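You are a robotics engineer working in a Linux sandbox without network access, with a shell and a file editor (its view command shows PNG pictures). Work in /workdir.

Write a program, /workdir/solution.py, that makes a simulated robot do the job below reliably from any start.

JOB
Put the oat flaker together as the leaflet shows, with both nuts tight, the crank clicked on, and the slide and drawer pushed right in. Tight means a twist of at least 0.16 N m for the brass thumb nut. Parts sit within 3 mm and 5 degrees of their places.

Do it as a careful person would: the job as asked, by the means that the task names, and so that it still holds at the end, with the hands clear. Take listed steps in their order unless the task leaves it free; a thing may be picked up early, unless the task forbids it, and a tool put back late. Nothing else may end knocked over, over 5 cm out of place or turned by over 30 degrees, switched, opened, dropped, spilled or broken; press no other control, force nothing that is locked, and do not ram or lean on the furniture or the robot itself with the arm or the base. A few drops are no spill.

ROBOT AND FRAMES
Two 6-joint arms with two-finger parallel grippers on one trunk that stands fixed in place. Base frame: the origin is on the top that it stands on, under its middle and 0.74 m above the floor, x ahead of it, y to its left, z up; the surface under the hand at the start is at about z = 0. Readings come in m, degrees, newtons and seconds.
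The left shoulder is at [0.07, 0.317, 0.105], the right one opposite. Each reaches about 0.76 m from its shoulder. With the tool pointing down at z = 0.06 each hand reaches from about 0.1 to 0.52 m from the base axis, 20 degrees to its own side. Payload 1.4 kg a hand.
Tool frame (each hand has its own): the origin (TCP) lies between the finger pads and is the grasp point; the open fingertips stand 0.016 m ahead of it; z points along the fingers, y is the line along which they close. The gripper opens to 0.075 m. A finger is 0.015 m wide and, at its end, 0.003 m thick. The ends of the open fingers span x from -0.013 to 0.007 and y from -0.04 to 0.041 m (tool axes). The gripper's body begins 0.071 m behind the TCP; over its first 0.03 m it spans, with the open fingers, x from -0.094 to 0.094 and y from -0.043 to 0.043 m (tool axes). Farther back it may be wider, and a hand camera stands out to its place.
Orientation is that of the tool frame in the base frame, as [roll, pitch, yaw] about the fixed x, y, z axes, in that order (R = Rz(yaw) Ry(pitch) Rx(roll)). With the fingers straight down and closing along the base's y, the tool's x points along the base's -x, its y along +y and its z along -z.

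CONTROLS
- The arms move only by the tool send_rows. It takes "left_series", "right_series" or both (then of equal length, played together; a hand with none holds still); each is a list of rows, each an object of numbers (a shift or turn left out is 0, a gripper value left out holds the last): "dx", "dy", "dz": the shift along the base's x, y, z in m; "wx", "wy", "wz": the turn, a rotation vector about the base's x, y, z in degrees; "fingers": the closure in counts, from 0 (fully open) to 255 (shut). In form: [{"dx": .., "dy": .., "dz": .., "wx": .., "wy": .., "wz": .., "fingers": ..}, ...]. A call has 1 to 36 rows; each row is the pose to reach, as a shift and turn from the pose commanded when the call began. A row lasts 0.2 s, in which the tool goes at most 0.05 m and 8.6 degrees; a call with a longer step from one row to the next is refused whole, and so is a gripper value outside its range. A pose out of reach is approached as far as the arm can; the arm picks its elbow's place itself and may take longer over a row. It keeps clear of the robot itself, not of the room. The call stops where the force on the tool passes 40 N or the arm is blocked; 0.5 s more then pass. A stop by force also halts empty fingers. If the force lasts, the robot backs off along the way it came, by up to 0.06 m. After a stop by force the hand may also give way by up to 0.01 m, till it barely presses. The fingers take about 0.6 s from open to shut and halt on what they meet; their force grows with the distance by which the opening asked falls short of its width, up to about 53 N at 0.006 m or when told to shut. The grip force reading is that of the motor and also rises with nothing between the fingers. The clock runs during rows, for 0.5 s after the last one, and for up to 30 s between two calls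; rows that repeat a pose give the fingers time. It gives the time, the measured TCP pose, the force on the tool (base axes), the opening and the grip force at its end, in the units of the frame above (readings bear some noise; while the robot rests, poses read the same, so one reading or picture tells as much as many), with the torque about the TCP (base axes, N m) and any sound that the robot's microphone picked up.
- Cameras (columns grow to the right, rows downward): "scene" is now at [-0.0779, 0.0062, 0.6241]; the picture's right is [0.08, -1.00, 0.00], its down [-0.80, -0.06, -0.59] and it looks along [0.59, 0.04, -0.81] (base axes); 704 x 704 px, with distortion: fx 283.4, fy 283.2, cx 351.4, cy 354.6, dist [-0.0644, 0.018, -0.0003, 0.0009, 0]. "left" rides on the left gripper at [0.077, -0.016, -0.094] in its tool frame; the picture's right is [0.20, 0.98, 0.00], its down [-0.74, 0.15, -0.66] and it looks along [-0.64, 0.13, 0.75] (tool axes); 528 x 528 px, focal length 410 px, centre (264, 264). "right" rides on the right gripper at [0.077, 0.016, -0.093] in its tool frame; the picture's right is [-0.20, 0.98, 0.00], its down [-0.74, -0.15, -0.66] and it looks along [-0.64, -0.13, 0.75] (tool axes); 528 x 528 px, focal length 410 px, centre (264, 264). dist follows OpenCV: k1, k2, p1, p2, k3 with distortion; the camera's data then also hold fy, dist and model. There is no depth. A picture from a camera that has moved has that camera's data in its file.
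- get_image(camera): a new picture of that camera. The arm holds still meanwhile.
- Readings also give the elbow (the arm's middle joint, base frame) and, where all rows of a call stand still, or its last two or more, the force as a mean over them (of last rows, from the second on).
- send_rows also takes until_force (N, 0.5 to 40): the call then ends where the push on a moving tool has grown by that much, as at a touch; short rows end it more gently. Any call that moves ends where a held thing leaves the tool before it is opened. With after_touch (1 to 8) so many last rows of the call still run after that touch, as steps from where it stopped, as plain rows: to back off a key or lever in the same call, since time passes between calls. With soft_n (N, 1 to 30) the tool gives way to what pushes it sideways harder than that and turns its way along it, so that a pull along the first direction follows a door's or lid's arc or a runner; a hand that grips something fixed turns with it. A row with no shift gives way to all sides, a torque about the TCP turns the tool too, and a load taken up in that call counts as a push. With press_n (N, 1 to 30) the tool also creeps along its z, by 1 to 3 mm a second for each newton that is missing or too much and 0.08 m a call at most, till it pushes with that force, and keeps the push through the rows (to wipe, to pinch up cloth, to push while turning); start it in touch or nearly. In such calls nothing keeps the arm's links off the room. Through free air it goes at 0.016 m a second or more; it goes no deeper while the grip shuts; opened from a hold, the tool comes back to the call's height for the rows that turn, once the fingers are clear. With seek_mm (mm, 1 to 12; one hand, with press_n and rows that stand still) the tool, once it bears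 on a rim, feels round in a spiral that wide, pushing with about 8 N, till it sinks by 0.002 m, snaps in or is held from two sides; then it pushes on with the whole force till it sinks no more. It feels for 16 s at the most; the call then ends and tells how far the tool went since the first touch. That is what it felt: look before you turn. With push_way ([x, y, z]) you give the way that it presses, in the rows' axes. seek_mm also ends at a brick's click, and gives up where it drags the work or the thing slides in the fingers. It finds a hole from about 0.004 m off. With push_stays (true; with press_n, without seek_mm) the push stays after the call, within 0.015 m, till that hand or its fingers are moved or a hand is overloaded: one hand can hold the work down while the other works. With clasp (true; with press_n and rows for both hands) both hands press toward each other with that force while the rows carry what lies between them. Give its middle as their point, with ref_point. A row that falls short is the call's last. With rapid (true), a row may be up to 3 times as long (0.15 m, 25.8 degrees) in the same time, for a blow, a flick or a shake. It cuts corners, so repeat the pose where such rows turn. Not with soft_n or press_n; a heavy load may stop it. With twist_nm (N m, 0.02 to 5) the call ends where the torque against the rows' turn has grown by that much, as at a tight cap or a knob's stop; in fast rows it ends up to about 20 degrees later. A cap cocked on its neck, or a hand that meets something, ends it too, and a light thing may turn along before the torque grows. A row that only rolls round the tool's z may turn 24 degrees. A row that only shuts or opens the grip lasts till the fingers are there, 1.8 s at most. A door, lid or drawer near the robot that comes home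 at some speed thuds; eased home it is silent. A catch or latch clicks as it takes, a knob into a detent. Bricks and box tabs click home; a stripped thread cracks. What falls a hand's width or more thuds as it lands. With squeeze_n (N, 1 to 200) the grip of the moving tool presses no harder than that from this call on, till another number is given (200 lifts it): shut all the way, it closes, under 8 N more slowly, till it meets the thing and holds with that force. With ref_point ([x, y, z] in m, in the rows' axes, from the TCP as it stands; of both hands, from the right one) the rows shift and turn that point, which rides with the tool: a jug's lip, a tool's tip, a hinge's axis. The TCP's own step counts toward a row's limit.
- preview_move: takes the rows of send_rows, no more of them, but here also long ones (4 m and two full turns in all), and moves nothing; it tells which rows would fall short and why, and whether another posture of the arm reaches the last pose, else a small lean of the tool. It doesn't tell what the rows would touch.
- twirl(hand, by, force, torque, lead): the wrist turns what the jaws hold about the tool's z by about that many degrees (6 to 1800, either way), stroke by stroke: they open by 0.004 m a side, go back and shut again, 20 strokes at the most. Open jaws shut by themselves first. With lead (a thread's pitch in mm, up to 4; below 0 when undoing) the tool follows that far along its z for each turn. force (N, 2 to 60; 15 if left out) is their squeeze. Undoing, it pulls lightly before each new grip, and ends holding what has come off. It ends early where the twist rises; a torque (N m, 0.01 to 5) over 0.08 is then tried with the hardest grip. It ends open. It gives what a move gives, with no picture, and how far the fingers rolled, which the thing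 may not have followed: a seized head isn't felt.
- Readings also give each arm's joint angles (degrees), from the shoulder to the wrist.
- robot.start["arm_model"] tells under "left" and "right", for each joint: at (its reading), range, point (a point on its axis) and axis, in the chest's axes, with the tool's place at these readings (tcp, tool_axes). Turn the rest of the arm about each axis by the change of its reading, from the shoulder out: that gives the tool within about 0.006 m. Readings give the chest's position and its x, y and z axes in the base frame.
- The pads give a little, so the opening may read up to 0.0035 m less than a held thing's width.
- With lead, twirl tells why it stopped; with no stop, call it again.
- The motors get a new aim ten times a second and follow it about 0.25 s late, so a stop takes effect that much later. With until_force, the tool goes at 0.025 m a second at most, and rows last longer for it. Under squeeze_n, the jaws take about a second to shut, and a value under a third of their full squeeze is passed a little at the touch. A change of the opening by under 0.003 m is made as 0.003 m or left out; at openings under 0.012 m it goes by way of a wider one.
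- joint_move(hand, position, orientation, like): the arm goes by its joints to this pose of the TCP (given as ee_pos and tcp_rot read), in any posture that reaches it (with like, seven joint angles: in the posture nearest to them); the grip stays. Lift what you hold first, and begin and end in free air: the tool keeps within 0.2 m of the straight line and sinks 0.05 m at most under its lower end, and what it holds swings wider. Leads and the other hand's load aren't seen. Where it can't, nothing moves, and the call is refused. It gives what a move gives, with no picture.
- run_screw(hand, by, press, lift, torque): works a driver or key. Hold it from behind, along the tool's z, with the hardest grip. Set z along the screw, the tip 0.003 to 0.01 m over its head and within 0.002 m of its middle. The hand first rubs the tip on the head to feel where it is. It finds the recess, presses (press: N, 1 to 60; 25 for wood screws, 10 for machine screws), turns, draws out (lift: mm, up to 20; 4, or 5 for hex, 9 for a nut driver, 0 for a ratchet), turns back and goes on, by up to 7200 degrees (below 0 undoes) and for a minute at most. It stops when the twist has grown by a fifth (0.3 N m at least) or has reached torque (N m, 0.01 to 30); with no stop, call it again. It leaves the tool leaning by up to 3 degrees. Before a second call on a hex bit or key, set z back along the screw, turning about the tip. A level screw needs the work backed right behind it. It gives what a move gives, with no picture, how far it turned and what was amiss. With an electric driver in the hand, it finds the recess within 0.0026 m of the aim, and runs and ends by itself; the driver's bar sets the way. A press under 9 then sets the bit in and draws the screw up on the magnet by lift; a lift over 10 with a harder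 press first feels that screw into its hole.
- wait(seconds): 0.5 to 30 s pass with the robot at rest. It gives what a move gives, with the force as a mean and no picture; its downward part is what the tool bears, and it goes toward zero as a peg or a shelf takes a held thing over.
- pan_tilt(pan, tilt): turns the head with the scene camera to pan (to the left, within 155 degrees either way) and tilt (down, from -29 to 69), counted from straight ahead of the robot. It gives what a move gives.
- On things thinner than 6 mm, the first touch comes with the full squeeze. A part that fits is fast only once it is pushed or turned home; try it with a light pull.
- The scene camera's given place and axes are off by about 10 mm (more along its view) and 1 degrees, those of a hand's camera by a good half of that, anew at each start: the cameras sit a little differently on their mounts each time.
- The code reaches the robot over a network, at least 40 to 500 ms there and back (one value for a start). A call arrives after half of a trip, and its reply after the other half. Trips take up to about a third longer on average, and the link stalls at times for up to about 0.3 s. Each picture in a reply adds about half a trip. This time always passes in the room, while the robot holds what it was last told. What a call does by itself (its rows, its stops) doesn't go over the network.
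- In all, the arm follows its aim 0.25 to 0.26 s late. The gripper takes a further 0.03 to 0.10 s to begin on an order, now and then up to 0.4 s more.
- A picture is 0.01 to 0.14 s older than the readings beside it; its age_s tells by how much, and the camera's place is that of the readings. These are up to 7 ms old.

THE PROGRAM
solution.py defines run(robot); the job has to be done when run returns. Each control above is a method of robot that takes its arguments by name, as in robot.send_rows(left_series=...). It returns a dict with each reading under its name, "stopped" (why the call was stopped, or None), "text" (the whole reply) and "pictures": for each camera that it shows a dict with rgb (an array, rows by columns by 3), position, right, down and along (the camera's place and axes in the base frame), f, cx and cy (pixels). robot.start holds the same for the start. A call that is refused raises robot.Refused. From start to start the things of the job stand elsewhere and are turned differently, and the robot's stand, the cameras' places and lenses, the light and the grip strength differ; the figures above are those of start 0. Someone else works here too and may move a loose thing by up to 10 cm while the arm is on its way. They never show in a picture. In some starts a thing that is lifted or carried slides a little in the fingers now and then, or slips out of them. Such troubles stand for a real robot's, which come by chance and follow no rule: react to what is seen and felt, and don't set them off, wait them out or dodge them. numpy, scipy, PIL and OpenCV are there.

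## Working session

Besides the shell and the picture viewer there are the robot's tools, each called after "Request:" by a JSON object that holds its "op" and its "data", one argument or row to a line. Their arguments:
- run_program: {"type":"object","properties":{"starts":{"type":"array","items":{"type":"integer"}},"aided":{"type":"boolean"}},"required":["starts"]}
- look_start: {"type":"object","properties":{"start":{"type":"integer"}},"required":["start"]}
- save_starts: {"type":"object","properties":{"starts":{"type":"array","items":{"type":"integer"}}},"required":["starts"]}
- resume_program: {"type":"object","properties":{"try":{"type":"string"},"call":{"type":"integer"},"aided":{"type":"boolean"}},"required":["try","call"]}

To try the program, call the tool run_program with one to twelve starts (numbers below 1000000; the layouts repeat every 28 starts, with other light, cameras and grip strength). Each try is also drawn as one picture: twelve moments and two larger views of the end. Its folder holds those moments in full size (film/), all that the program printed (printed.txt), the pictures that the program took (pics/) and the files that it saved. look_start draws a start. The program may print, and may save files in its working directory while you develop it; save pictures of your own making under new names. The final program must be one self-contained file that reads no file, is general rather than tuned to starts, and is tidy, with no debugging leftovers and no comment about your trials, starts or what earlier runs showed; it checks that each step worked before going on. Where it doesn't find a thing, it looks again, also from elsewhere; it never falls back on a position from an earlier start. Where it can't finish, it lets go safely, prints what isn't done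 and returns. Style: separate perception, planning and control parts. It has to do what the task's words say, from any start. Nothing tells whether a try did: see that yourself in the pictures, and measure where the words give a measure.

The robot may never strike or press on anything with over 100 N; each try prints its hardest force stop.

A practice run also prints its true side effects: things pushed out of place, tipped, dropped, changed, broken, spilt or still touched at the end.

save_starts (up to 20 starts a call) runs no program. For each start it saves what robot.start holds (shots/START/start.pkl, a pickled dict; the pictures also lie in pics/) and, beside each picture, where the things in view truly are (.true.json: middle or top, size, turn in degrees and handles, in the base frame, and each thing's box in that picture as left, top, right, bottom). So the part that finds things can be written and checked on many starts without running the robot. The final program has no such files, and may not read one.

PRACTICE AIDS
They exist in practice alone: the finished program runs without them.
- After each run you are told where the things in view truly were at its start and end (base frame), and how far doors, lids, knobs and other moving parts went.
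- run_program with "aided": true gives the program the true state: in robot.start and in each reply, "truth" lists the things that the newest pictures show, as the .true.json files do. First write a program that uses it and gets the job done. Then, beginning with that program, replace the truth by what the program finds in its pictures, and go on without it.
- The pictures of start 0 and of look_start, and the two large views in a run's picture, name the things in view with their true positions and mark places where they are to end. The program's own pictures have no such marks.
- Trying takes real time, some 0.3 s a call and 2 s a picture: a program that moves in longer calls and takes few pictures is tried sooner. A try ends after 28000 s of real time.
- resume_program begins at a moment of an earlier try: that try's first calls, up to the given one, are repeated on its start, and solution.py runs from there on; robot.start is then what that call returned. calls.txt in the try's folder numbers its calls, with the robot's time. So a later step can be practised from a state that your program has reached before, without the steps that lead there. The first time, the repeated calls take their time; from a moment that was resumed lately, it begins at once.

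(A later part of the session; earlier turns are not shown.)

```bash
cd /workdir && cat src/i_control.py src/l_fastening.py
```

```text
# =====================================================================================
# Control: one arm, with its friction and its errors made up for
# =====================================================================================


class Trouble(Exception):
    """A step has failed; it may be worth trying again."""


class Barred(Trouble):
    """An arm has no way to a pose, and has not moved."""


class Arm:
    """Poses here are where the tool truly is, as far as the cameras have shown."""

    FRICTION = np.array([0.23, 0.34, 0.45, 0.41, 0.33, 0.28])
    BACKLASH = np.array([0.13, 0.02, 0.0, 0.0, 0.0, 0.02])
    STIFFNESS = np.array([80, 80, 80, 10, 10, 10.0])
    FULL_OPENING = 0.075

    def __init__(self, robot, side):
        self.robot, self.side = robot, side
        self.nominal = Kinematics(robot.start["arm_model"][side])
        self.kin = Kinematics(self.nominal.description, Kinematics.USUAL_ERRORS)
        self.heading, self.trend, self.correction = np.zeros((3, 6))
        self.weight, self.centre, self.refused, self.snapped = 0.0, np.zeros(3), [], False
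        self.note(robot.start)
        self.nominal_camera = self.camera = inverse(self.read_pose) @ camera_pose(robot.start["pictures"][side])
        self.command, self.aim, self.trail, self.adrift = self.read_pose, self.joints, self.joints[None], np.inf

    def note(self, reply):
        rotation = Rotation.from_euler("xyz", reply[self.side + "_tcp_rot"], degrees=True).as_matrix()
        self.read_pose = pose(reply[self.side + "_ee_pos"], rotation)
        self.force = np.array(reply[self.side + "_ft_force"])
        self.torque = np.array(reply[self.side + "_wrist_torque"])
        self.opening, self.reply = reply[self.side + "_width"], reply
        self.snapped |= "snap" in str(reply.get("heard"))

    @property
    def joints(self):
        return self.nominal.solve(self.read_pose)[0][0] - self.BACKLASH * self.trend

    @property
    def pose(self):
        return displaced(self.kin.tool_pose(self.joints), self.correction)

    @property
    def goal(self):
        """The pose that the arm was last sent to."""
        return displaced(self.kin.tool_pose(self.aim), self.correction)

    @property
    def twist(self):
        """The torque that holds back the tool's roll: the mean of its reading and of what the joint's lag tells."""
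        lag = np.radians(self.aim[5] - self.joints[5]) * self.trend[5]
        return (self.STIFFNESS[5] * lag + abs(self.torque @ self.read_pose[:3, 2])) / 2

    def spheres(self, opening=None):
        opening = self.opening if opening is None else min(opening, self.FULL_OPENING)
        return hand_spheres(int(round(opening / MM)), int(self.nominal_camera[1, 3] / MM))

    def penalties(self, tools):
        """What it costs for each of some poses that the tool has met with trouble at or near it."""
        costs = np.zeros(len(tools))
        for T, penalty in self.refused:
            costs[(np.abs(tools - T)[:, :3] * [4, 4, 4, 22]).max(axis=(1, 2)) < 1] += penalty
        return costs

    def joints_for(self, poses):
        joints, slack = self.kin.solve([displaced(T, -self.correction) for T in poses])
        if slack.min() < -5:
            raise Trouble("the %s arm cannot reach" % self.side)
        return np.clip(joints, self.kin.low + 0.5, self.kin.high - 0.5)

    def bracing(self, joints, force, point):
        """By how much the joints' commands must lead for a point of the tool to push with a force."""
        places = self.kin.chain(joints + np.vstack([np.zeros(6), 0.01 * np.eye(6)]))[0] @ np.r_[point, 1]
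        levers = (places[1:, :3] - places[0, :3]) / np.radians(0.01)
        return np.degrees(levers @ force / self.STIFFNESS)

    def _commands(self, joints, leads):
        """The poses to send, and for each the row of joints that it belongs to."""
        ahead = []
        for q, lead in zip(joints, leads):
            self.heading, self.trend = np.clip(np.array([self.heading, self.trend]) + (q - self.aim) / 0.12, -1, 1)
            self.aim = q
            ahead.append(q + self.FRICTION * self.heading + lead)
        commands = [(self.command, 0)]
        for k, T in enumerate(self.nominal.chain(ahead)[0]):
            commands += [(step, k) for step in between(commands[-1][0], T, 0.049, 8.4)]
        return commands[1:]

    def _rows(self, poses):
        """Rows that lead through poses; their turns count on past half a turn."""
        steps = [np.zeros(6)]
        for T in poses:
            step = difference(self.command, T)
            steps.append(min(step, step - np.r_[0, 0, 0, 360 * unit(step[3:])], key=lambda each: norm(each - steps[-1])))
        return [dict(zip(("dx", "dy", "dz", "wx", "wy", "wz"), map(float, step))) for step in steps[1:]]

    def _grip(self, opening):
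        return {} if opening is None else {"fingers": float(np.clip(255 * (1 - opening / self.FULL_OPENING), 0, 255))}

    def allows(self, joints, openings=None):
        """Whether the robot would go through rows of joints; it keeps the arms away from itself."""
        picked = np.unique(np.linspace(len(joints) - 1, 0, 36).astype(int))
        rows = [dict(row, **self._grip(opening)) for row, opening in
                zip(self._rows(self.nominal.chain(joints[picked])[0]), np.broadcast_to(openings, len(joints))[picked])]
        try:
            text = self.robot.preview_move(**{self.side + "_series": rows})["text"]
        except self.robot.Refused:
            return False
        if "fall short" in text: log("preview", len(joints), text[:5], text[text.find("("):][:100])  #D
        return "fall short" not in text

    def play(self, joints, opening=None, forces=None, point=(0, 0, 0), **options):
        """Leads the arm through rows of joints, pushing with the forces; gives the reason if it was stopped."""
        leads = np.zeros((len(joints), 6))
        if forces is not None:
            leads += [self.bracing(q, f, point) for q, f in zip(joints, np.broadcast_to(forces, (len(joints), 3)))]
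        if self.weight:
            leads += [self.bracing(q, self.weight * Z, self.centre) for q in joints]
        grips = [self._grip(width) for width in np.broadcast_to(opening, len(joints))]
        commands = self._commands(joints, leads)
        for first in range(0, len(commands), 36):
            part = commands[first:first + 36]
            rows = [dict(row, **grips[k]) for row, (_, k) in zip(self._rows(T for T, _ in part), part)]
            stopped = self._send(rows, options)
            self.command, self.adrift = part[-1][0], self.adrift + 1
            if stopped:
                self.count_from_here()
                self.command, self.adrift = self.read_pose, np.inf
                return stopped
        return None

    def _send(self, rows, options):
        try:
            self.note(self.robot.send_rows(**{self.side + "_series": rows}, **options))
        except self.robot.Refused as refusal:
            return "refused (%s)" % refusal
        hindrance = next((key for key in self.reply if "out of reach" in key or "leant on" in key), None)
        if hindrance:
            self.refused.append((self.goal, np.inf))
        return self.reply["stopped"] or hindrance

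    def count_from_here(self):
        """Has the next move made up for friction from where the joints are, not from where they were sent."""
        self.heading, self.aim = np.zeros(6), self.joints

    def anchor(self):
        """In free air, names the commanded pose outright, since stops and long chains of shifts leave it in doubt."""
        if self.adrift < 8:
            return
        angles = Rotation.from_matrix(self.command[:3, :3]).as_euler("xyz", degrees=True)
        try:
            self.note(self.robot.joint_move(hand=self.side, position=self.command[:3, 3].tolist(),
                                            orientation=angles.tolist(), like=list(self.reply[self.side + "_joint angles"])))
            self.adrift = 0
        except self.robot.Refused:
            pass

    def through(self, poses, **options):
        return self.play(self.joints_for(poses), **options)

    def line(self, T, step=0.02, **options):
        return self.through(between(self.goal, T, step, 300 * step), **options)

    def fingers(self, opening, **options):
        return self.play([self.aim], opening, **options)

    def spread(self, opening):
        """Sets the empty fingers so far apart, unless they about are, or no opening is asked for."""
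        if opening is not None and abs(self.opening - min(opening, self.FULL_OPENING)) > 0.0025:
            self.fingers(opening)

    def settle(self, T, **options):
        """Moves straight to a pose, slowly at the end so that the joints do not overshoot."""
        self.count_from_here()
        step = difference(T, self.goal)
        length = max(norm(step[:3]), norm(step[3:]) / 400, 1e-6)
        left = [d for d in (0.0, 0.002, 0.005, 0.01, 0.018, *np.arange(0.03, length, 0.02)) if d < length]
        return self.through([displaced(T, step * d / length) for d in left[::-1]], **options)
# =====================================================================================
# Control: screwing and pushing home
# =====================================================================================


class Fastening(Handling):
    """What makes a part fast once it has been put in."""

    TIGHT = 0.36

    def start_thread(self, nut, seat):
        """Turns a held nut onto its stud.  The thread has caught when a light pull leaves the nut there."""
        misses = []
        for _ in range(10):
            self.carry(nut, seat)
            self.sight(nut, seat.base)
            places = self.hover(nut, seat, misses)
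            self.lead(nut, places + between(places[-1], pose(-0.016 * seat.inward) @ places[-1], 0.003))
            log("pulled", len(misses) - 1, difference(seat.place, nut.pose) * U, nut.holder.force)  #D
            if seat.out(nut.pose) < seat.depth + 0.002:
                return self.lead(nut, between(nut.holder.goal @ nut.grip, seat.place, 0.004))
        raise Trouble("the nut does not catch on its thread")

    def reach_over(self, nut):
        """Brings an open hand over a nut; gives its arm, and its poses for a stroke in the nut's frame."""
        arm, tools = turning_strokes(self.world, nut)
        if tools is None or len(tools) < 5:
            raise Trouble("no hand can turn the nut")
        log("strokes", arm.side, len(tools), tools[0][2, 2])  #D
        self.travel(arm, lifted(nut.place @ tools[len(tools) // 2], 0.02), 0.034)
        self.steady(arm, self.world.frame)
        return arm, tools

    def clamp_down(self, nut, seat, clamp, clamp_seat):
        """Screws a nut tight and sees that the clamp under it has stayed straight."""
        for limit in (2.2, 3, 4):
            self.examine(clamp, clamp_seat, [self.screw_down(nut, seat)])
            turned, clamp.place = abs(wrap(yaw_of(clamp.place) - yaw_of(clamp_seat.home))), clamp_seat.home
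            if turned < limit:
                return
            log("SQUARING", turned)  #D
            self.slacken(nut, seat)
            self.square(clamp, clamp_seat)
        raise Trouble("the clamp turns with its nut")

    def slacken(self, nut, seat):
        arm, tools = self.reach_over(nut)
        poses = list(nut.place @ tools[len(tools) // 2::-1])
        self.must(arm.settle(poses[0]) or arm.fingers(0, squeeze_n=200) or arm.through(poses))
        self.withdraw(arm, seat)

    def square(self, clamp, seat):
        """Pinches a clamp straight on its stud."""
        moves = self.approach(clamp, lambda: plan_retaking(self.world, clamp, Stop(seat.home, seat.way, seat.gap)))
        if moves:
            arm = moves[0].arm
            self.steady(arm, seat.base)
            self.must(arm.settle(seat.home @ clamp.kind.grasps[moves[0].grasp]) or arm.fingers(0, squeeze_n=50))
            self.withdraw(arm, seat)

    def screw_down(self, nut, seat):
        """Turns a nut down stroke by stroke, with a grip that slips before it could harm the thread; gives the arm."""
        arm, tools = self.reach_over(nut)
        advance = THREAD_PITCH * MM * abs(wrap(yaw_of(tools[-1]) - yaw_of(tools[0]))) / 360
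        poses = list(nut.place @ tools)
        back = poses[len(poses) // 2:0:-1]
        strokes = (seat.out(nut.place) + 0.0015) / advance
        for stroke in range(int(1.1 * strokes) + 8):
            rows = [lifted(T, 0.004) for T in back] + [lifted(poses[0], 0.001), poses[0], poses[0]]
            self.must(arm.through(rows, opening=0.033, squeeze_n=200))
            self.must(arm.through(poses[:2], opening=0, squeeze_n=34))
            log("stroke", "%.2f" % arm.twist, arm.opening * 1e3, difference(poses[1], arm.pose) * U)  #D
            if not 0.02 < arm.opening < 0.026:
                raise Trouble("the fingers missed the nut")
            if arm.twist < 0.11 and stroke < 1.1 * strokes:
                self.must(arm.through(poses[2:]))
                nut.place = lifted(nut.place, -min(advance, seat.out(nut.place)))
                poses = list(nut.place @ tools)
                back = poses[:0:-1]
            elif self.tighten(arm, poses[1:]):
                early, nut.place = seat.out(nut.place) > 0.0025, seat.home
                log("tight", early)  #D
                self.withdraw(arm, seat)
                if early and not self.inspect(nut, seat):
                    raise Trouble("the nut binds before it is down")
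                return arm
            else:
                back = poses[min(5, len(poses) - 1):0:-1]
        self.withdraw(arm, seat)
        raise Trouble("the nut does not get tight")

    def tighten(self, arm, poses):
        """Turns on in small steps with a hard grip; tells whether the nut took the full twist."""
        arm.fingers(0, squeeze_n=200)
        for T in [T for a, b in zip(poses[:4], poses[1:]) for T in between(a, b, 1, 2.1)]:
            self.must(arm.through([T]))
            log("tighten", "%.2f" % arm.twist, arm.torque[2])  #D
            if arm.twist > self.TIGHT:
                self.must(arm.through([arm.pose]))
                return True
        return False

    def click_on(self, crank, seat):
        """Pushes a held crank along its axle, harder and harder, till it snaps on."""
        arm, places = crank.holder, [seat.out_by(-0.001)] * 6
        arm.fingers(0, squeeze_n=200)
        try:
            for force in range(4, 56, 4):
                self.lead(crank, places, seat, np.linspace(force - 4, force, 7)[1:])
                log("push", force, difference(seat.home, crank.pose) * U, crank.holder.force)  #D
                if arm.snapped or seat.out(crank.pose) > 0.005 or norm(arm.force) > 33:
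                    break
            self.lead(crank, places, seat, np.linspace(force, 0, 7)[1:])
        except Trouble:
            if not arm.snapped:
                raise

    def push(self, thing, seat, point, stroke, forces, most=60):
        """Pushes a point of a thing with shut fingertips: by the stroke, then with each force; tells if it snapped."""
        for arm, tool in pushing_poses(self.world, thing, point, stroke, -0.02 * unit(stroke), most):
            try:
                self.travel(arm, pose(-0.02 * unit(stroke)) @ tool, 0.0, [tool, pose(stroke) @ tool])
            except Trouble:
                continue
            self.steady(arm, seat.base, thing)
            arm.snapped = False
            arm.settle(tool)
            for force in forces:
                poses = between(arm.goal, pose(stroke) @ tool, 0.002) + [pose(stroke) @ tool] * 2
                stopped = arm.through(poses, forces=force * unit(stroke), point=PUSH_POINT)
                log("pushed", force, stopped, difference(pose(stroke) @ tool, arm.pose) * U, arm.force)  #D
                if arm.snapped or stopped or norm(arm.force) > force + 18:
                    break
            arm.through([arm.goal] * 2, forces=np.outer([force / 2 * (not stopped), 0], unit(stroke)), point=PUSH_POINT)
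            arm.line(pose(stroke - 0.025 * unit(stroke)) @ tool)
            return arm.snapped
        raise Trouble("no hand can push the %s" % thing.kind.name)

    def press_on(self, crank, seat):
        """Pushes the hub of a crank that hangs on its axle till it snaps, or is seen to be right on."""
        hub = apply(crank.place, [0, -0.0197, 0])
        snapped = self.push(crank, seat, hub, 0.002 * seat.inward, (8, 14, 20, 26, 32, 36), 35)
        if not self.inspect(crank, seat) or not snapped and seat.out(crank.place) > 0.001:
            raise Trouble("the crank does not click on")

    def push_home(self, thing, seat, handle):
        """Pushes a part that runs in a guide right in, by a point of it given in millimetres."""
        for forces, doubt in (((3, 7), 0.0016), ((7, 12), 0.002), ((7, 12), seat.slack)):
            stroke = seat.inward * (seat.out(thing.place) + 0.0015)
            self.push(thing, seat, apply(thing.place, np.array(handle) * MM), stroke, forces)
            thing.place = seat.home
            if self.inspect(thing, seat) and seat.out(thing.place) < doubt:
                return
        raise Trouble("the %s does not go right in" % thing.kind.name)
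```

```bash
cd /workdir && grep -E '^\[3(1[3-9]|2[0-3]) ' runs/067_start122/log.txt | cut -c1-260; grep -E '^(31[3-9]|32[0-3])' runs/067_start122/calls.txt | cut -c1-200; ls runs/067_start122/ | head -30; ls runs/067_start122/pics | wc -l
```

```text
[313 553s r618 c81]   fit sight guard 0.72/88 x [[0.0, 0.0, 0.0, -0.0, -0.0, -0.0], [0.3, -0.1, 0.3, -0.0, 0.0, -0.0]]
[316 556s r624 c81]   fit sight guard 0.86/87 frame 0.83/352 x [[0.3, -0.6, -0.1, 0.0, -0.1, -0.2], [0.7, 0.1, -0.3, 0.1, 0.1, 0.1]]
[318 558s r628 c81]   fit sight guard 0.83/87 frame 0.80/338 x [[0.5, -0.4, 0.2, 0.0, -0.2, -0.2], [0.1, 0.1, -0.5, 0.1, 0.0, 0.1]]
[318 558s r628 c81] hover [-4.84  1.01 -1.96  1.6  -0.61 -3.56] [ 0. -0.  0.]
[318 558s r628 c81] has_room guard 3.1 4.7
[319 562s r634 c81] entered 0 short 16.0 [ 4.33 -2.11 15.24 -1.28 -3.06 -2.76] [-3.6  1.9  2.3]
[322 566s r640 c82]   fit sight guard 0.83/87 frame 0.79/330 x [[0.2, -0.6, 0.3, -0.0, -0.2, -0.2], [0.9, 0.1, -0.2, 0.1, 0.0, 0.1]]
[322 566s r640 c82] hover [-3.37  1.91 -2.15  1.79 -0.72 -3.21] [ 0.25  0.31 -0.  ]
[322 566s r640 c82] has_room guard 3.3 4.7
[323 570s r645 c82] entered 1 short 14.9 [ 2.02  0.57 14.58 -0.65 -2.66 -2.58] [-1.   1.2  3.3]
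313 552.9 s get_image
314 553.5 s preview_move
315 556.0 s send_rows
316 556.2 s get_image
317 558.1 s send_rows
318 558.4 s get_image
319 562.3 s send_rows
320 564.4 s send_rows
321 565.8 s send_rows
322 566.0 s get_image
323 569.9 s send_rows
calls.txt
ck0064.pkl
ck0125.pkl
ck0152.pkl
ck0183.pkl
ck0236.pkl
ck0267.pkl
ck0297.pkl
film
film.png
log.txt
o0067_locate_bush.jpg
o0070_locate_hopper.jpg
o0086_locate_bush.jpg
o0090_before_grasp.jpg
o0094_sight.jpg
o0104_locate_bush.jpg
o0110_before_grasp.jpg
o0114_sight.jpg
o0117_sight.jpg
o0119_sight.jpg
o0125_inspect.jpg
o0130_locate_bush.jpg
o0137_before_grasp.jpg
o0141_sight.jpg
o0144_sight.jpg
o0146_sight.jpg
o0152_inspect.jpg
o0158_locate_bush.jpg
o0162_before_grasp.jpg
472
```

```bash
cd /workdir && cat src/h_planning.py
```

```text
# =====================================================================================
# Planning: room around the arms, paths, places to look from, grasps
# =====================================================================================

LINK_SPHERES = np.array([  # link; how far along it and out from it; radius
    (0, 60, 0, 40), (0, 130, 0, 40), (0, 200, 0, 42), (1, 0, 0, 56), (1, 22, 38, 54), (1, 55, 48, 52), (1, 95, 38, 44),
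    (1, 135, 28, 46), (1, 175, 18, 48), (1, 215, 9, 52), (2, 0, 0, 50), (2, 35, 40, 40), (2, 74, 0, 40), (2, 74, 40, 40),
    (2, 74, 68, 38)])
LINK_RADII = LINK_SPHERES[:, 3] * MM


def link_points(links):
    """The centres of the spheres that cover an arm, for rows of its shoulder, elbow, pitch joint and wrist."""
    along = np.diff(links, axis=1)
    along /= np.linalg.norm(along, axis=2, keepdims=True)
    across = np.cross(along[:, :1], along[:, 1:2])
    out = np.cross(along, across / np.maximum(np.linalg.norm(across, axis=2, keepdims=True), 1e-9))
    k = LINK_SPHERES[:, 0]
    return links[:, k] + MM * (LINK_SPHERES[:, 1:2] * along[:, k] + LINK_SPHERES[:, 2:3] * out[:, k])


def placed_points(poses, spheres):
    return np.einsum("nij,sj->nsi", poses[:, :3, :3], spheres[:, :3]) + poses[:, None, :3, 3]


class Space:
    """The room that one arm has: the table, all things but the skipped ones, and the other arm.

    The robot itself keeps its hands away from its own body; the posts (foot, span, radius) are a rough
    stand-in for that, and the caution is added to them.  Loose things are placed less surely and are
    easily upset, so all but the fingers give them a wider berth.
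    """

    FAR = 0.06

    def __init__(self, world, arm, skip=(), alone=False, caution=0.0):
        self.arm, self.kin, self.caution = arm, arm.kin, caution
        self.bodies = [(thing.shape, inverse(thing.pose), thing.middle, world.is_loose(thing)) for thing in world.things
                       if thing.holder is not arm and thing not in skip]
        other = world.other(arm)
        T, links = other.kin.chain(other.joints)
        feet = [(*a.kin.mount[:2, 3], z, 0.06) for a in world.arms for z in (0.02, 0.09)]
        spheres = other.spheres()[other.spheres()[:, 3] > 0.003]
        self.balls = np.array(feet) if alone else np.vstack([
            feet, np.c_[link_points(links)[0], LINK_RADII], np.c_[placed_points(T, spheres)[0], spheres[:, 3]]])
        self.posts = [(a.kin.mount[:3, 3] + [0.014, -0.087, 0.04], 0.174 * Y, 0.025) for a in world.arms]
        self.posts += [([0.015, 0, 0.028], np.array([-0.02, 0, 0.045]), 0.036), (0.1 * Z, np.array([-0.1, 0, 0.3]), 0.015),
                       (other.kin.mount[:3, 3] + 0.05 * Z, 0.108 * Z, 0.034)]
        if not alone:
            self.posts.append((links[0, 0], links[0, 1] - links[0, 0], 0.041))

    def guard_gaps(self, points, radii, links):
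        """The gaps that rows of spheres have to the posts, and to the arm's own upper link in each row."""
        gaps = self.FAR + radii
        for foot, span, radius in self.posts + [(links[:, :1], links[:, 1:2] - links[:, :1], 0.041)]:
            along = np.clip(((points - foot) * span).sum(-1) / (span * span).sum(-1), 0, 1)
            gaps = np.minimum(gaps, np.linalg.norm(points - foot - along[..., None] * span, axis=2) - radius)
        return gaps - np.minimum(radii, 0.035) - self.caution

    def distance(self, points, radii):
        """The gaps that rows of spheres have."""
        flat, radii = points.reshape(-1, 3), np.tile(radii, len(points))
        gap, widened = np.minimum(flat[:, 2] - radii, self.FAR), radii + np.clip(0.6 * (radii - 0.005), 0, 0.006)
        tree = cKDTree(flat, balanced_tree=False, compact_nodes=False)
        for shape, back, middle, loose in self.bodies:
            near = np.array(tree.query_ball_point(middle, shape.radius + 2 * self.FAR), int)
            local, sizes = apply(back, flat[near]), (widened if loose else radii)[near]
            beyond = np.maximum(np.maximum(shape.low - local, local - shape.high), 0)
            close = np.sqrt((beyond * beyond).sum(1)) - sizes < gap[near]
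            near = near[close]
            gap[near] = np.minimum(gap[near], shape.distance(local[close]) - sizes[close])
        low, high = flat.min(0) - 2 * self.FAR, flat.max(0) + 2 * self.FAR
        for ball in self.balls[((self.balls[:, :3] > low - 0.06) & (self.balls[:, :3] < high + 0.06)).all(1)]:
            away = flat - ball[:3]
            gap = np.minimum(gap, np.sqrt((away * away).sum(1)) - radii - ball[3])
        return gap.reshape(len(points), -1)

    def shows(self, eye, target):
        """Whether nothing stands between two points."""
        line = eye + np.linspace(0, 0.88, 25)[:, None] * (target - eye)
        return self.distance(line[None], np.zeros(len(line))).min() > 0.004

    def gaps(self, joints, spheres):
        """For rows of joints: where these spheres of the hand and those of the links are, their gaps and guard gaps."""
        T, links = self.kin.chain(joints)
        hand, arm = placed_points(T, spheres), link_points(links)
        points, radii = np.concatenate([hand, arm[:, :1:-1]], 1), np.r_[spheres[:, 3], LINK_RADII[:1:-1]]
        gaps, guarded = self.distance(points, radii), len(spheres) + 5
        for k in range(4):
            own = np.linalg.norm(hand - arm[:, k, None], axis=2) - spheres[:, 3] - LINK_RADII[k]
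            gaps[:, :len(spheres)] = np.minimum(gaps[:, :len(spheres)], own)
        return points, gaps, self.guard_gaps(points[:, :guarded], radii[:guarded], links)

    def room(self, joints, spheres):
        """The least gap for each row of joints; the links' small gaps count less, and a nil guard gap is no bar."""
        _, gaps, guard = self.gaps(joints, spheres)
        guard = np.interp(guard.min(1), [-0.1, -0.006, 0.008, 0.016, 0.05], [-0.01, 0.0005, 0.003, 0.01, self.FAR])
        links = np.interp(gaps[:, len(spheres):].min(1), [0.001, 0.009, 0.025, self.FAR], [0.0005, 0.003, 0.025, self.FAR])
        return np.min([gaps.min(1), guard, links], axis=0)


class PathPlanner:
    """Finds joint paths from a start to a goal for one arm, whose hand and load are given as spheres in the tool frame.

    Every sphere keeps the margin, save near an end of the path where it has less room than that.
    """

    WEIGHTS = np.array([1, 1, 1, 0.7, 0.6, 0.4])

    def __init__(self, space, spheres, start, goal, margin, random):
        self.space, self.kin, self.spheres, self.margin, self.random = space, space.kin, spheres, margin, random
        self.ends = np.array([start, goal])
        self.end_points, gaps, guard = space.gaps(self.ends, spheres)
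        self.end_gaps, self.end_guard = np.minimum(gaps - 0.003, gaps / 2), guard - 0.001

    def path(self):
        """Closely spaced rows of joints, or None."""
        route = self.ends if self._free(*self.ends) else self._shortest(self._via_points(), 40)
        if route is None:
            points = self._explore()
            route = None if points is None else self._shortest(points, len(points) ** 2)
        return None if route is None else np.vstack([self._line(a, b) for a, b in zip(route, route[1:])])

    def _line(self, a, b):
        return a + (b - a) * np.linspace(0, 1, int(np.abs((b - a) * self.WEIGHTS).max() / 1.5) + 2)[:, None]

    def _clear(self, rows):
        points, gaps, guard = self.space.gaps(rows, self.spheres)
        away = np.linalg.norm(points[:, None] - self.end_points, axis=3)
        needed = np.minimum(self.margin, (self.end_gaps + 0.2 * away).min(1))
        guarded = (self.end_guard + (0.1 + 16 * self.space.caution) * away[..., :guard.shape[1]]).min(1)
        return (gaps >= needed).all(1) & (guard >= np.minimum(self.margin / 2 + 0.012, guarded)).all(1)

    def _free(self, a, b):
        rows = self._line(a, b)
        return self._clear(rows[1::5]).all() and self._clear(rows).all()

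    def _within_limits(self, rows):
        return np.clip(rows, np.maximum(self.kin.low + 2, [-360, -360, 32, -360, -360, -360]), self.kin.high - 2)

    def _strewn(self, count):
        """Rows of joints about the straight line between the ends, mostly higher up."""
        along = self.ends[0] + self.random.random((count, 1)) * (self.ends[1] - self.ends[0])
        return along + self.random.normal([0, -12, -12, 0, 0, 0], [15, 15, 15, 15, 10, 10], (count, 6))

    def _via_points(self):
        found = list(self._strewn(25))
        for T in self.kin.chain(self.ends)[0]:
            ways = (-T[:3, 2], Z, -X, X, Y, -Y)
            joints, slack = self.kin.solve([pose(d * way) @ T for way in ways for d in (0.02, 0.05, 0.1)])
            found += list(joints[slack > 0])
        for q in np.linspace(*self.ends, 5):
            found += [q - [0, up, bend, 0, 0, 0] for up, bend in ((8, 8), (15, 5), (5, 20), (20, 25), (35, 10), (25, -15))]
        found = self._within_limits(found)
        return found[self._clear(found)]

    def _explore(self):
        """Grows a tree of short steps from each end till the two can be joined; gives the points on that way, or None."""
        trees, parents = [self.ends[:1], self.ends[1:]], [[-1], [-1]]
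        for side in (0, 1) * 120:
            own, other = trees[side], trees[1 - side]
            nearby = own[self.random.integers(len(own), size=16)] + self.random.normal(0, 8, (16, 6)) / self.WEIGHTS
            targets = np.vstack([self._strewn(8), nearby, other[self.random.integers(len(other), size=4)]])
            lengths, nearest = cKDTree(own * self.WEIGHTS).query(targets * self.WEIGHTS)
            reached = self._within_limits(own[nearest] + (targets - own[nearest]) * 7 / np.maximum(lengths, 7)[:, None])
            free = self._clear(reached)
            if not free.any():
                continue
            free[free] = self._clear(np.vstack(np.linspace(own[nearest[free]], reached[free], 4)[1:3])).reshape(2, -1).all(0)
            trees[side] = np.vstack([own, reached[free]])
            parents[side] += list(nearest[free])
            lengths, nearest = cKDTree(other * self.WEIGHTS).query(reached[free] * self.WEIGHTS)
            for k in np.argsort(lengths)[:2]:
                if self._free(reached[free][k], other[nearest[k]]):
                    branches = [[len(own) + k], [nearest[k]]][::1 - 2 * side]
                    for branch, parent in zip(branches, parents):
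                        while branch[-1] > 0:
                            branch.append(parent[branch[-1]])
                    return np.vstack([tree[branch] for tree, branch in zip(trees, branches)])
        return None

    def _shortest(self, points, tries):
        """The cheapest route between the ends by way of some points; edges are only tested when a route needs them."""
        nodes = np.vstack([self.ends, points])
        cost = np.linalg.norm((nodes[:, None] - nodes) * self.WEIGHTS, axis=2) + 5
        tested = set()
        for _ in range(tries):
            total, before = dijkstra(cost, indices=0, return_predecessors=True)
            if not np.isfinite(total[1]):
                return None
            route = [1]
            while route[-1] != 0:
                route.append(before[route[-1]])
            for edge in zip(route, route[1:]):
                if edge not in tested and not self._free(nodes[edge[0]], nodes[edge[1]]):
                    cost[edge] = cost[edge[::-1]] = 0
                    break
                tested.update((edge, edge[::-1]))
            else:
                return nodes[route[::-1]]
        return None


VIEW_TURNS = np.array([turn(Z, yaw) @ turn(Y, -pitch) @ turn(X, lean) @ FINGERS_DOWN for yaw in range(-180, 180, 15)
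                       for pitch in range(-30, 61, 10) for lean in range(-45, 46, 15)])


def viewpoints(world, arm, target, distance, elevation, azimuth=None, room=0.02, skip=(), limit=3):
    """Tool poses from which the hand's camera sees the target, the best first.

    The camera should look down by the elevation and, if one is given, toward the azimuth.
    """
    ranges = distance * np.array([1.0, 1.15, 1.35])
    poses = np.repeat(VIEW_TURNS, len(ranges), axis=0)
    ranges = np.tile(ranges, len(VIEW_TURNS))
    sight = poses[:, :3, :3] @ arm.camera[:3, :3] @ unit([0, -0.17, 1])
    eyes = target - sight * ranges[:, None]
    poses[:, :3, 3] = eyes - poses[:, :3, :3] @ arm.camera[:3, 3]
    q, slack = arm.kin.solve(poses)
    cost = np.abs(np.degrees(np.arcsin(-sight[:, 2])) - elevation) + 60 * (ranges / distance - 1)
    cost += 0.04 * np.abs(q - arm.joints).sum(1) + 0.1 * np.abs(q[:, 4] - 90)
    if azimuth is not None:
        cost += 0.7 * np.abs(wrap(np.degrees(np.arctan2(sight[:, 1], sight[:, 0])) - azimuth))
    order = np.flatnonzero((slack > 3) & np.isfinite(arm.penalties(poses)))
    order = order[np.argsort(cost[order])]
    space, spheres, found = Space(world, arm), arm.spheres(None if world.load(arm) else Arm.FULL_OPENING), []
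    hiding = Space(world, arm, skip, alone=True)
    for batch in np.array_split(order, max(1, len(order) // 25)):
        if len(batch) == 0 or len(found) >= limit:
            break
        found += [poses[i] for i in batch[space.room(q[batch], spheres) > room] if hiding.shows(eyes[i], target)]
    return found[:limit]


def paced(kin, joints, room):
    """Thins a dense joint path out to rows of one time step each, shorter where there is little room."""
    poses = kin.chain(joints)[0]
    moves = np.diff(poses[:, :3, 3], axis=0)
    turned = Rotation.from_matrix(poses[1:, :3, :3] @ poses[:-1, :3, :3].transpose(0, 2, 1)).magnitude()
    lengths = np.maximum(np.linalg.norm(moves, axis=1), 0.33 * turned)
    time = np.r_[0, np.cumsum(lengths / np.clip(0.012 + 0.9 * np.minimum(room[1:], room[:-1]), 0.012, 0.044) + 1e-9)]
    ticks = np.linspace(0, time[-1], int(time[-1]) + 2)[1:]
    return np.stack([np.interp(ticks, time, column) for column in joints.T], 1)


class Stop:
    """A pose of a thing where it is taken or left.

    way is the shift that takes the thing or the open hand clear of there, and gap is how far each finger opens.
    The route lists poses that the thing passes through in the hand, the farthest first, and the mouth
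    is a point that the hand's camera should see from the first of them.
    """

    def __init__(self, place, way, gap, route=None, mouth=None):
        self.place, self.way, self.gap, self.mouth = place, np.asarray(way, float), gap, mouth
        self.route = route or [pose(way) @ place]

    def admits(self, tools):
        return np.ones(len(tools), bool)

    def backed_off(self, tools, part=1.0):
        """Tool poses moved along the way, save that an open hand goes backward instead of across its fingers."""
        across = (tools[..., :3, 1] @ self.way)[..., None]
        ways = self.way - across * tools[..., :3, 1] - np.abs(across) * tools[..., :3, 2]
        moved = np.array(tools)
        moved[..., :3, 3] += part * norm(self.way) * ways / (np.linalg.norm(ways, axis=-1, keepdims=True) + 1e-9)
        return moved


Move = collections.namedtuple("Move", "arm grasp source target")


def table_stop(thing, place):
    height = np.ptp(apply(place, thing.shape.corners)[:, 2])
    return Stop(place, Z * (0.012 + min(height, 0.022)), 0.006)


class Grasping:
    """Rates the grasps of one thing, for one arm."""

    def __init__(self, world, arm, thing):
        self.arm, self.kind = arm, thing.kind
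        self.space = Space(world, arm, [thing], alone=True)
        self.known = {}

    def costs(self, stop):
        """What each grasp costs at a stop, as far as is known; infinite where it cannot be done."""
        if stop not in self.known:
            tools = stop.place @ self.kind.grasps
            q, slack = self.arm.kin.solve(tools)
            camera = tools[:, 2] @ self.arm.nominal_camera[:, 3]
            able = (slack > 2.5) & (camera > 0.022) & stop.admits(tools)
            for poses in [place @ self.kind.grasps for place in stop.route] + [stop.backed_off(tools)]:
                slack[able] = np.minimum(slack[able], self.arm.kin.solve(poses[able])[1])
                able &= slack > 2.5
            lean = np.degrees(np.arccos(np.clip(-tools[:, 2, 2], -1, 1)))
            cost = self.kind.costs / 2 + 0.3 * np.maximum(10 - slack, 0) + 0.02 * np.abs(q[:, 4] - 90) + 0.03 * lean
            cost += 20 * max(0.0, norm((stop.place - self.arm.kin.mount)[:2, 3]) - 0.42) + self.arm.penalties(tools)
            if stop.mouth is not None:
                cameras = stop.route[0] @ self.kind.grasps @ self.arm.nominal_camera
                sight = stop.mouth - cameras[:, :3, 3]
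                cost += 6 * ((sight * cameras[:, :3, 2]).sum(1) < 0.8 * np.linalg.norm(sight, axis=1))
            self.known[stop] = np.where(able, cost, np.inf), set()
        return self.known[stop][0]

    def check(self, stop, grasp):
        """Adds the costs for want of room and of a view to one grasp; tells whether that was still to do."""
        costs, checked = self.known[stop]
        if grasp in checked:
            return False
        checked.add(grasp)
        tool = stop.place @ self.kind.grasps[grasp]
        joints = self.arm.kin.solve([stop.backed_off(tool, part) for part in (0, 0.3, 0.6, 1)])[0]
        room = self.space.room(joints, self.arm.spheres(self.kind.widths[grasp] + 2 * stop.gap)).min()
        if room > 0 and len(stop.route) > 1:
            joints = self.arm.kin.solve(np.array(stop.route) @ self.kind.grasps[grasp])[0]
            room = min(room, self.space.room(joints, self.arm.spheres(self.kind.widths[grasp])).min())
        if room > 0 and stop.mouth is None:
            eye = (stop.backed_off(tool) @ self.arm.nominal_camera)[:3, 3]
            costs[grasp] += 0 if self.space.shows(eye, apply(stop.place, self.kind.shape.middle)) else 3
        costs[grasp] += np.inf if room < 0.0005 else 1500 * max(0.003 - room, 0) + 150 * max(0.01 - room, 0)
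        return True

    def able(self, stop, grasps=None):
        """Whether any of the grasps can be done at a stop."""
        costs = self.costs(stop)
        for grasp in np.argsort(costs) if grasps is None else grasps:
            if np.isfinite(costs[grasp]):
                self.check(stop, grasp)
                if np.isfinite(costs[grasp]):
                    return True
        return False


def cheapest_moves(graspings, source, targets, halts=(), limit=np.inf, direct=True):
    """The cheapest chain of moves from the source to a target, by way of halts on the table; or None."""
    if not targets or not any(grasping.able(source) for grasping in graspings):
        return None
    stops = [source, *halts, *targets]
    first_target, size = 1 + len(halts), len(graspings[0].kind.grasps)

    def row(k):
        return np.concatenate([grasping.costs(stops[k]) for grasping in graspings])

    costs = np.array([row(k) for k in range(len(stops))])
    links = np.array([(costs + costs[k]).min(1) for k in range(len(stops))]) + 10
    for _ in range(1200):
        links[first_target:] = np.inf
        links[0, first_target:] += 0 if direct else np.inf
        total, before = dijkstra(links, indices=0, return_predecessors=True)
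        chain = [first_target + int(np.argmin(total[first_target:]))]
        if not total[chain[0]] < limit:
            return None
        while chain[0] != 0:
            chain.insert(0, before[chain[0]])
        moves, changed = [], set()
        for a, b in zip(chain, chain[1:]):
            which, grasp = divmod(int(np.argmin(costs[a] + costs[b])), size)
            moves.append(Move(graspings[which].arm, grasp, stops[a], stops[b]))
            changed.update(k for k in (a, b) if graspings[which].check(stops[k], grasp))
        if not changed:
            return moves
        for k in changed:
            costs[k] = row(k)
            links[k] = links[:, k] = (costs + costs[k]).min(1) + 10
    return None


def free_spots(world, thing, count, shunned):
    """Points on the table, within easy reach and apart from each other and the shunned ones, where a thing has room."""
    spots = np.array([(x, y, 0.0) for x in np.arange(0.14, 0.47, 0.02) for y in np.arange(-0.5, 0.51, 0.02)])
    for point in shunned:
        spots = spots[np.linalg.norm((spots - point)[:, :2], axis=1) > 0.15 + thing.shape.radius]
    others = [other for other in world.things if other is not thing]
    others += [obstacle(world.frame.place, (-100, 70), (-155, -80), (0, 130))]
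    room = np.min([other.distance(spots + z * Z) for other in others for z in (0.005, 0.05, 0.1)], 0) - thing.shape.radius
    reach = np.array([np.linalg.norm(spots - arm.kin.mount[:3, 3], axis=1) for arm in world.arms])
    merit = np.minimum(room, 0.08) - 0.5 * np.abs(reach.min(0) - 0.3) + 0.03 * (reach.max(0) < 0.42)
    merit[(room < 0.012) | (reach.min(0) < 0.2)] = -np.inf
    chosen = []
    while len(chosen) < count and np.isfinite(merit.max()):
        chosen.append(spots[np.argmax(merit)])
        merit[np.linalg.norm(spots - chosen[-1], axis=1) < 0.1] = -np.inf
    return chosen


def table_halts(world, thing, poses, shunned=()):
    """Stops on the table for a thing that is to lie in one of these ways."""
    return [table_stop(thing, thing.kind.at(spot, yaw, lying)) for spot in free_spots(world, thing, 6, shunned)
            for lying in poses for yaw in thing.kind.yaws(lying, 22.5)]


def toppling_poses(thing):
    """Poses, not too far turned from a tumbled thing's, from which it falls into one that is nearer to upright."""
    kind, up = thing.kind, thing.place[2, :3]
    poses = {tuple(T[2, :3].round()): T for T in (lying @ alike for lying in kind.lying for alike in kind.alike)}
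    tipped = [T @ turn(np.cross(up, T[2, :3]), 20) for T in poses.values()
              if abs(up @ T[2, :3]) < 0.5 and (T[2, :3] - up) @ kind.lying[0][2, :3] > 0.5]
    if not tipped and up[2] < -0.9:
        tipped = [turn(Y, 65 * side) for side in BOTH]
    return [on_table(kind.shape, T) for T in tipped]


def plan_moves(world, thing, targets):
    """Moves that bring a loose thing to a target, setting it down on the way if need be, or else begin to right it."""
    graspings = [Grasping(world, arm, thing) for arm in world.arms]
    source, toppling = table_stop(thing, thing.place), toppling_poses(thing)
    as_it_lies = [thing.place] if toppling else []
    return (cheapest_moves(graspings, source, targets, limit=26)
            or cheapest_moves(graspings, source, targets, table_halts(world, thing, thing.kind.halting))
            or cheapest_moves(graspings, source, table_halts(world, thing, toppling), table_halts(world, thing, as_it_lies)))


def plan_removal(world, thing, point):
    """The move that sets a loose thing down well away from a point, as a list; or None."""
    graspings = [Grasping(world, arm, thing) for arm in world.arms]
    halts = table_halts(world, thing, thing.kind.lying[:1], shunned=[point])
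    return cheapest_moves(graspings, table_stop(thing, thing.place), halts)


def blockers(world, thing, targets):
    """The loose parts, lightest first, but for any one of which a thing could be taken to a target."""
    near = [other for other in world.movable() if 0 < norm(other.middle - thing.middle) < other.shape.radius + 0.15]
    for other in sorted(near, key=lambda each: WEIGHTS[each.kind.name]):
        world.things.remove(other)
        moves = plan_moves(world, thing, targets)
        world.things.append(other)
        if moves:
            yield other


def shoves(world, thing):
    """Pushes along the table that leave a thing easier to grasp, the best first: where they begin, and their strokes."""
    graspings = [Grasping(world, arm, thing) for arm in world.arms]
    points = np.maximum(apply(thing.place, thing.shape.spheres[:, :3]), [-1, -1, 0.004])
    spots, rated = np.array(free_spots(world, thing, 6, ())), []
    tall = apply(thing.place, thing.shape.points)
    tall = tall[tall[:, 2] > 0.007]
    middle = (tall.min(0) + tall.max(0)) / 2
    for way in (T[:3, 0] for T in turns(Z, 22.5)):
        start = middle * [1, 1, 0] + 0.008 * Z + way * (((tall - middle) @ way).min() - 0.012)
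        for length in (0.015, 0.03, 0.05, 0.08):
            if graspings[0].space.distance(points[None] + length * way, np.zeros(len(points))).min() < 0.001:
                break
            stops = [table_stop(thing, spun(thing, yaw, length * way)) for yaw in (-30, 0, 30)]
            ease = sum(any(grasping.able(stop) for grasping in graspings) for stop in stops)
            remote = np.linalg.norm(spots - thing.middle - length * way, axis=1).min(initial=1)
            rated.append((ease - 5 * remote, start, (length + 0.01) * way))
    return [row[1:] for row in sorted(rated, key=lambda row: -row[0])]


def plan_retaking(world, thing, seat):
    """Moves that take a part which sits badly and put it into its seat anew; or None."""
    graspings = [Grasping(world, arm, thing) for arm in world.arms]
    return cheapest_moves(graspings, Stop(thing.place, seat.way, seat.gap), [seat])


def has_room(world, thing, stop):
    """Whether the arm stays clear of everything on the route to a stop, as the thing now lies in its hand."""
    arm = thing.holder
    joints, slack = arm.kin.solve(np.array([*stop.route, stop.place]) @ inverse(thing.grip))
    log("has_room", thing.kind.name, "%.1f %.1f" % (slack.min(), 1e3 * Space(world, arm, alone=True).gaps(joints, arm.spheres())[1].min()))  #D
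    return slack.min() > -5 and Space(world, arm, alone=True).gaps(joints, arm.spheres())[1].min() > -0.004


def stops_in_reach(world, thing, stops):
    """The stops that a held thing can be taken to as it is held, the best first."""
    grasping = Grasping(world, thing.holder, thing)
    return sorted((stop for stop in stops if grasping.able(stop, [thing.grasp]) and has_room(world, thing, stop)),
                  key=lambda stop: grasping.costs(stop)[thing.grasp])


def turning_strokes(world, nut, step=8):
    """The arm, and its tool poses in the nut's frame, for the longest clockwise stroke round a nut."""
    best = (-np.inf, None, None)
    for arm in world.arms:
        space = Space(world, arm, [nut], alone=True)
        outward = np.degrees(np.arctan2(*(nut.middle - arm.kin.mount[:3, 3])[1::-1])) - yaw_of(nut.place)
        for lean in (10, 15, 20, 25, 30, 35):
            grasp = shift(z=0.01) @ turn(Y, -lean) @ FINGERS_DOWN @ shift(z=-FINGERTIP)
            tools = np.array([turn(Z, outward - angle) @ grasp for angle in np.arange(-7, 8) * step])
            joints, slack = arm.kin.solve(nut.place @ tools)
            able = (slack > 4) & (space.room(joints, arm.spheres(0.034)) > 0.002)
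            runs, count = ndimage.label(able)
            if count:
                tools = tools[runs == np.argmax(np.bincount(runs[able]))]
                best = max(best, (len(tools) * step - lean, arm, tools), key=lambda row: row[0])
    return best[1:]


def in_the_way(world, zone, places, but):
    """The loose parts that a shape would come close to in any of some poses."""
    points = placed_points(np.array(places), zone.spheres).reshape(-1, 3)
    return [thing for thing in world.movable() if thing is not but and thing.distance(points).min() < 0.008]


PUSH_POINT = np.array([0.001, 0, FINGERTIP])
PUSH_TURNS = np.array([turn(Z, yaw) @ turn(Y, -pitch) @ FINGERS_DOWN @ turn(Z, roll) for yaw in range(-180, 180, 15)
                       for pitch in range(5, 91, 10) for roll in range(-180, 180, 30)])


def pushing_poses(world, thing, point, stroke, way, most):
    """Arms with their tool poses from which shut fingertips can push a point of a thing by the stroke; the best first.

    The hand comes from as far off as the way says, and slants against the stroke by so much at the most.
    """
    slant = np.degrees(np.arccos(np.clip(PUSH_TURNS[:, :3, 2] @ unit(stroke), -1, 1)))
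    tools, slant = pose(point) @ PUSH_TURNS[slant <= most] @ pose(-PUSH_POINT), slant[slant <= most]
    found = []
    for arm in world.arms:
        spheres, able, cost = arm.spheres(0), np.arange(len(tools)), slant.copy()
        around, pushed = Space(world, arm, [thing], alone=True), spheres[spheres[:, 2] < 0.005]
        for step in (0 * stroke, stroke, stroke / 2, way):
            joints, slack = arm.kin.solve(pose(step) @ tools[able])
            able, joints = able[slack > 5], joints[slack > 5]
            if len(able):
                room = around.room(joints, spheres)
                own = placed_points(inverse(thing.pose) @ tools[able], pushed)
                own = (thing.shape.distance(own.reshape(-1, 3)).reshape(len(able), -1) - pushed[:, 3]).min(1)
                cost[able] += 800 * np.maximum(0.012 - room, 0) + 0.5 * np.maximum(12 - slack[slack > 5], 0)
                able = able[(room > 0.003) & (own > 0.002)]
        found += [(cost[k], arm, tools[k]) for k in able]
    return [row[1:] for row in sorted(found, key=lambda row: row[0])[:3]]
```

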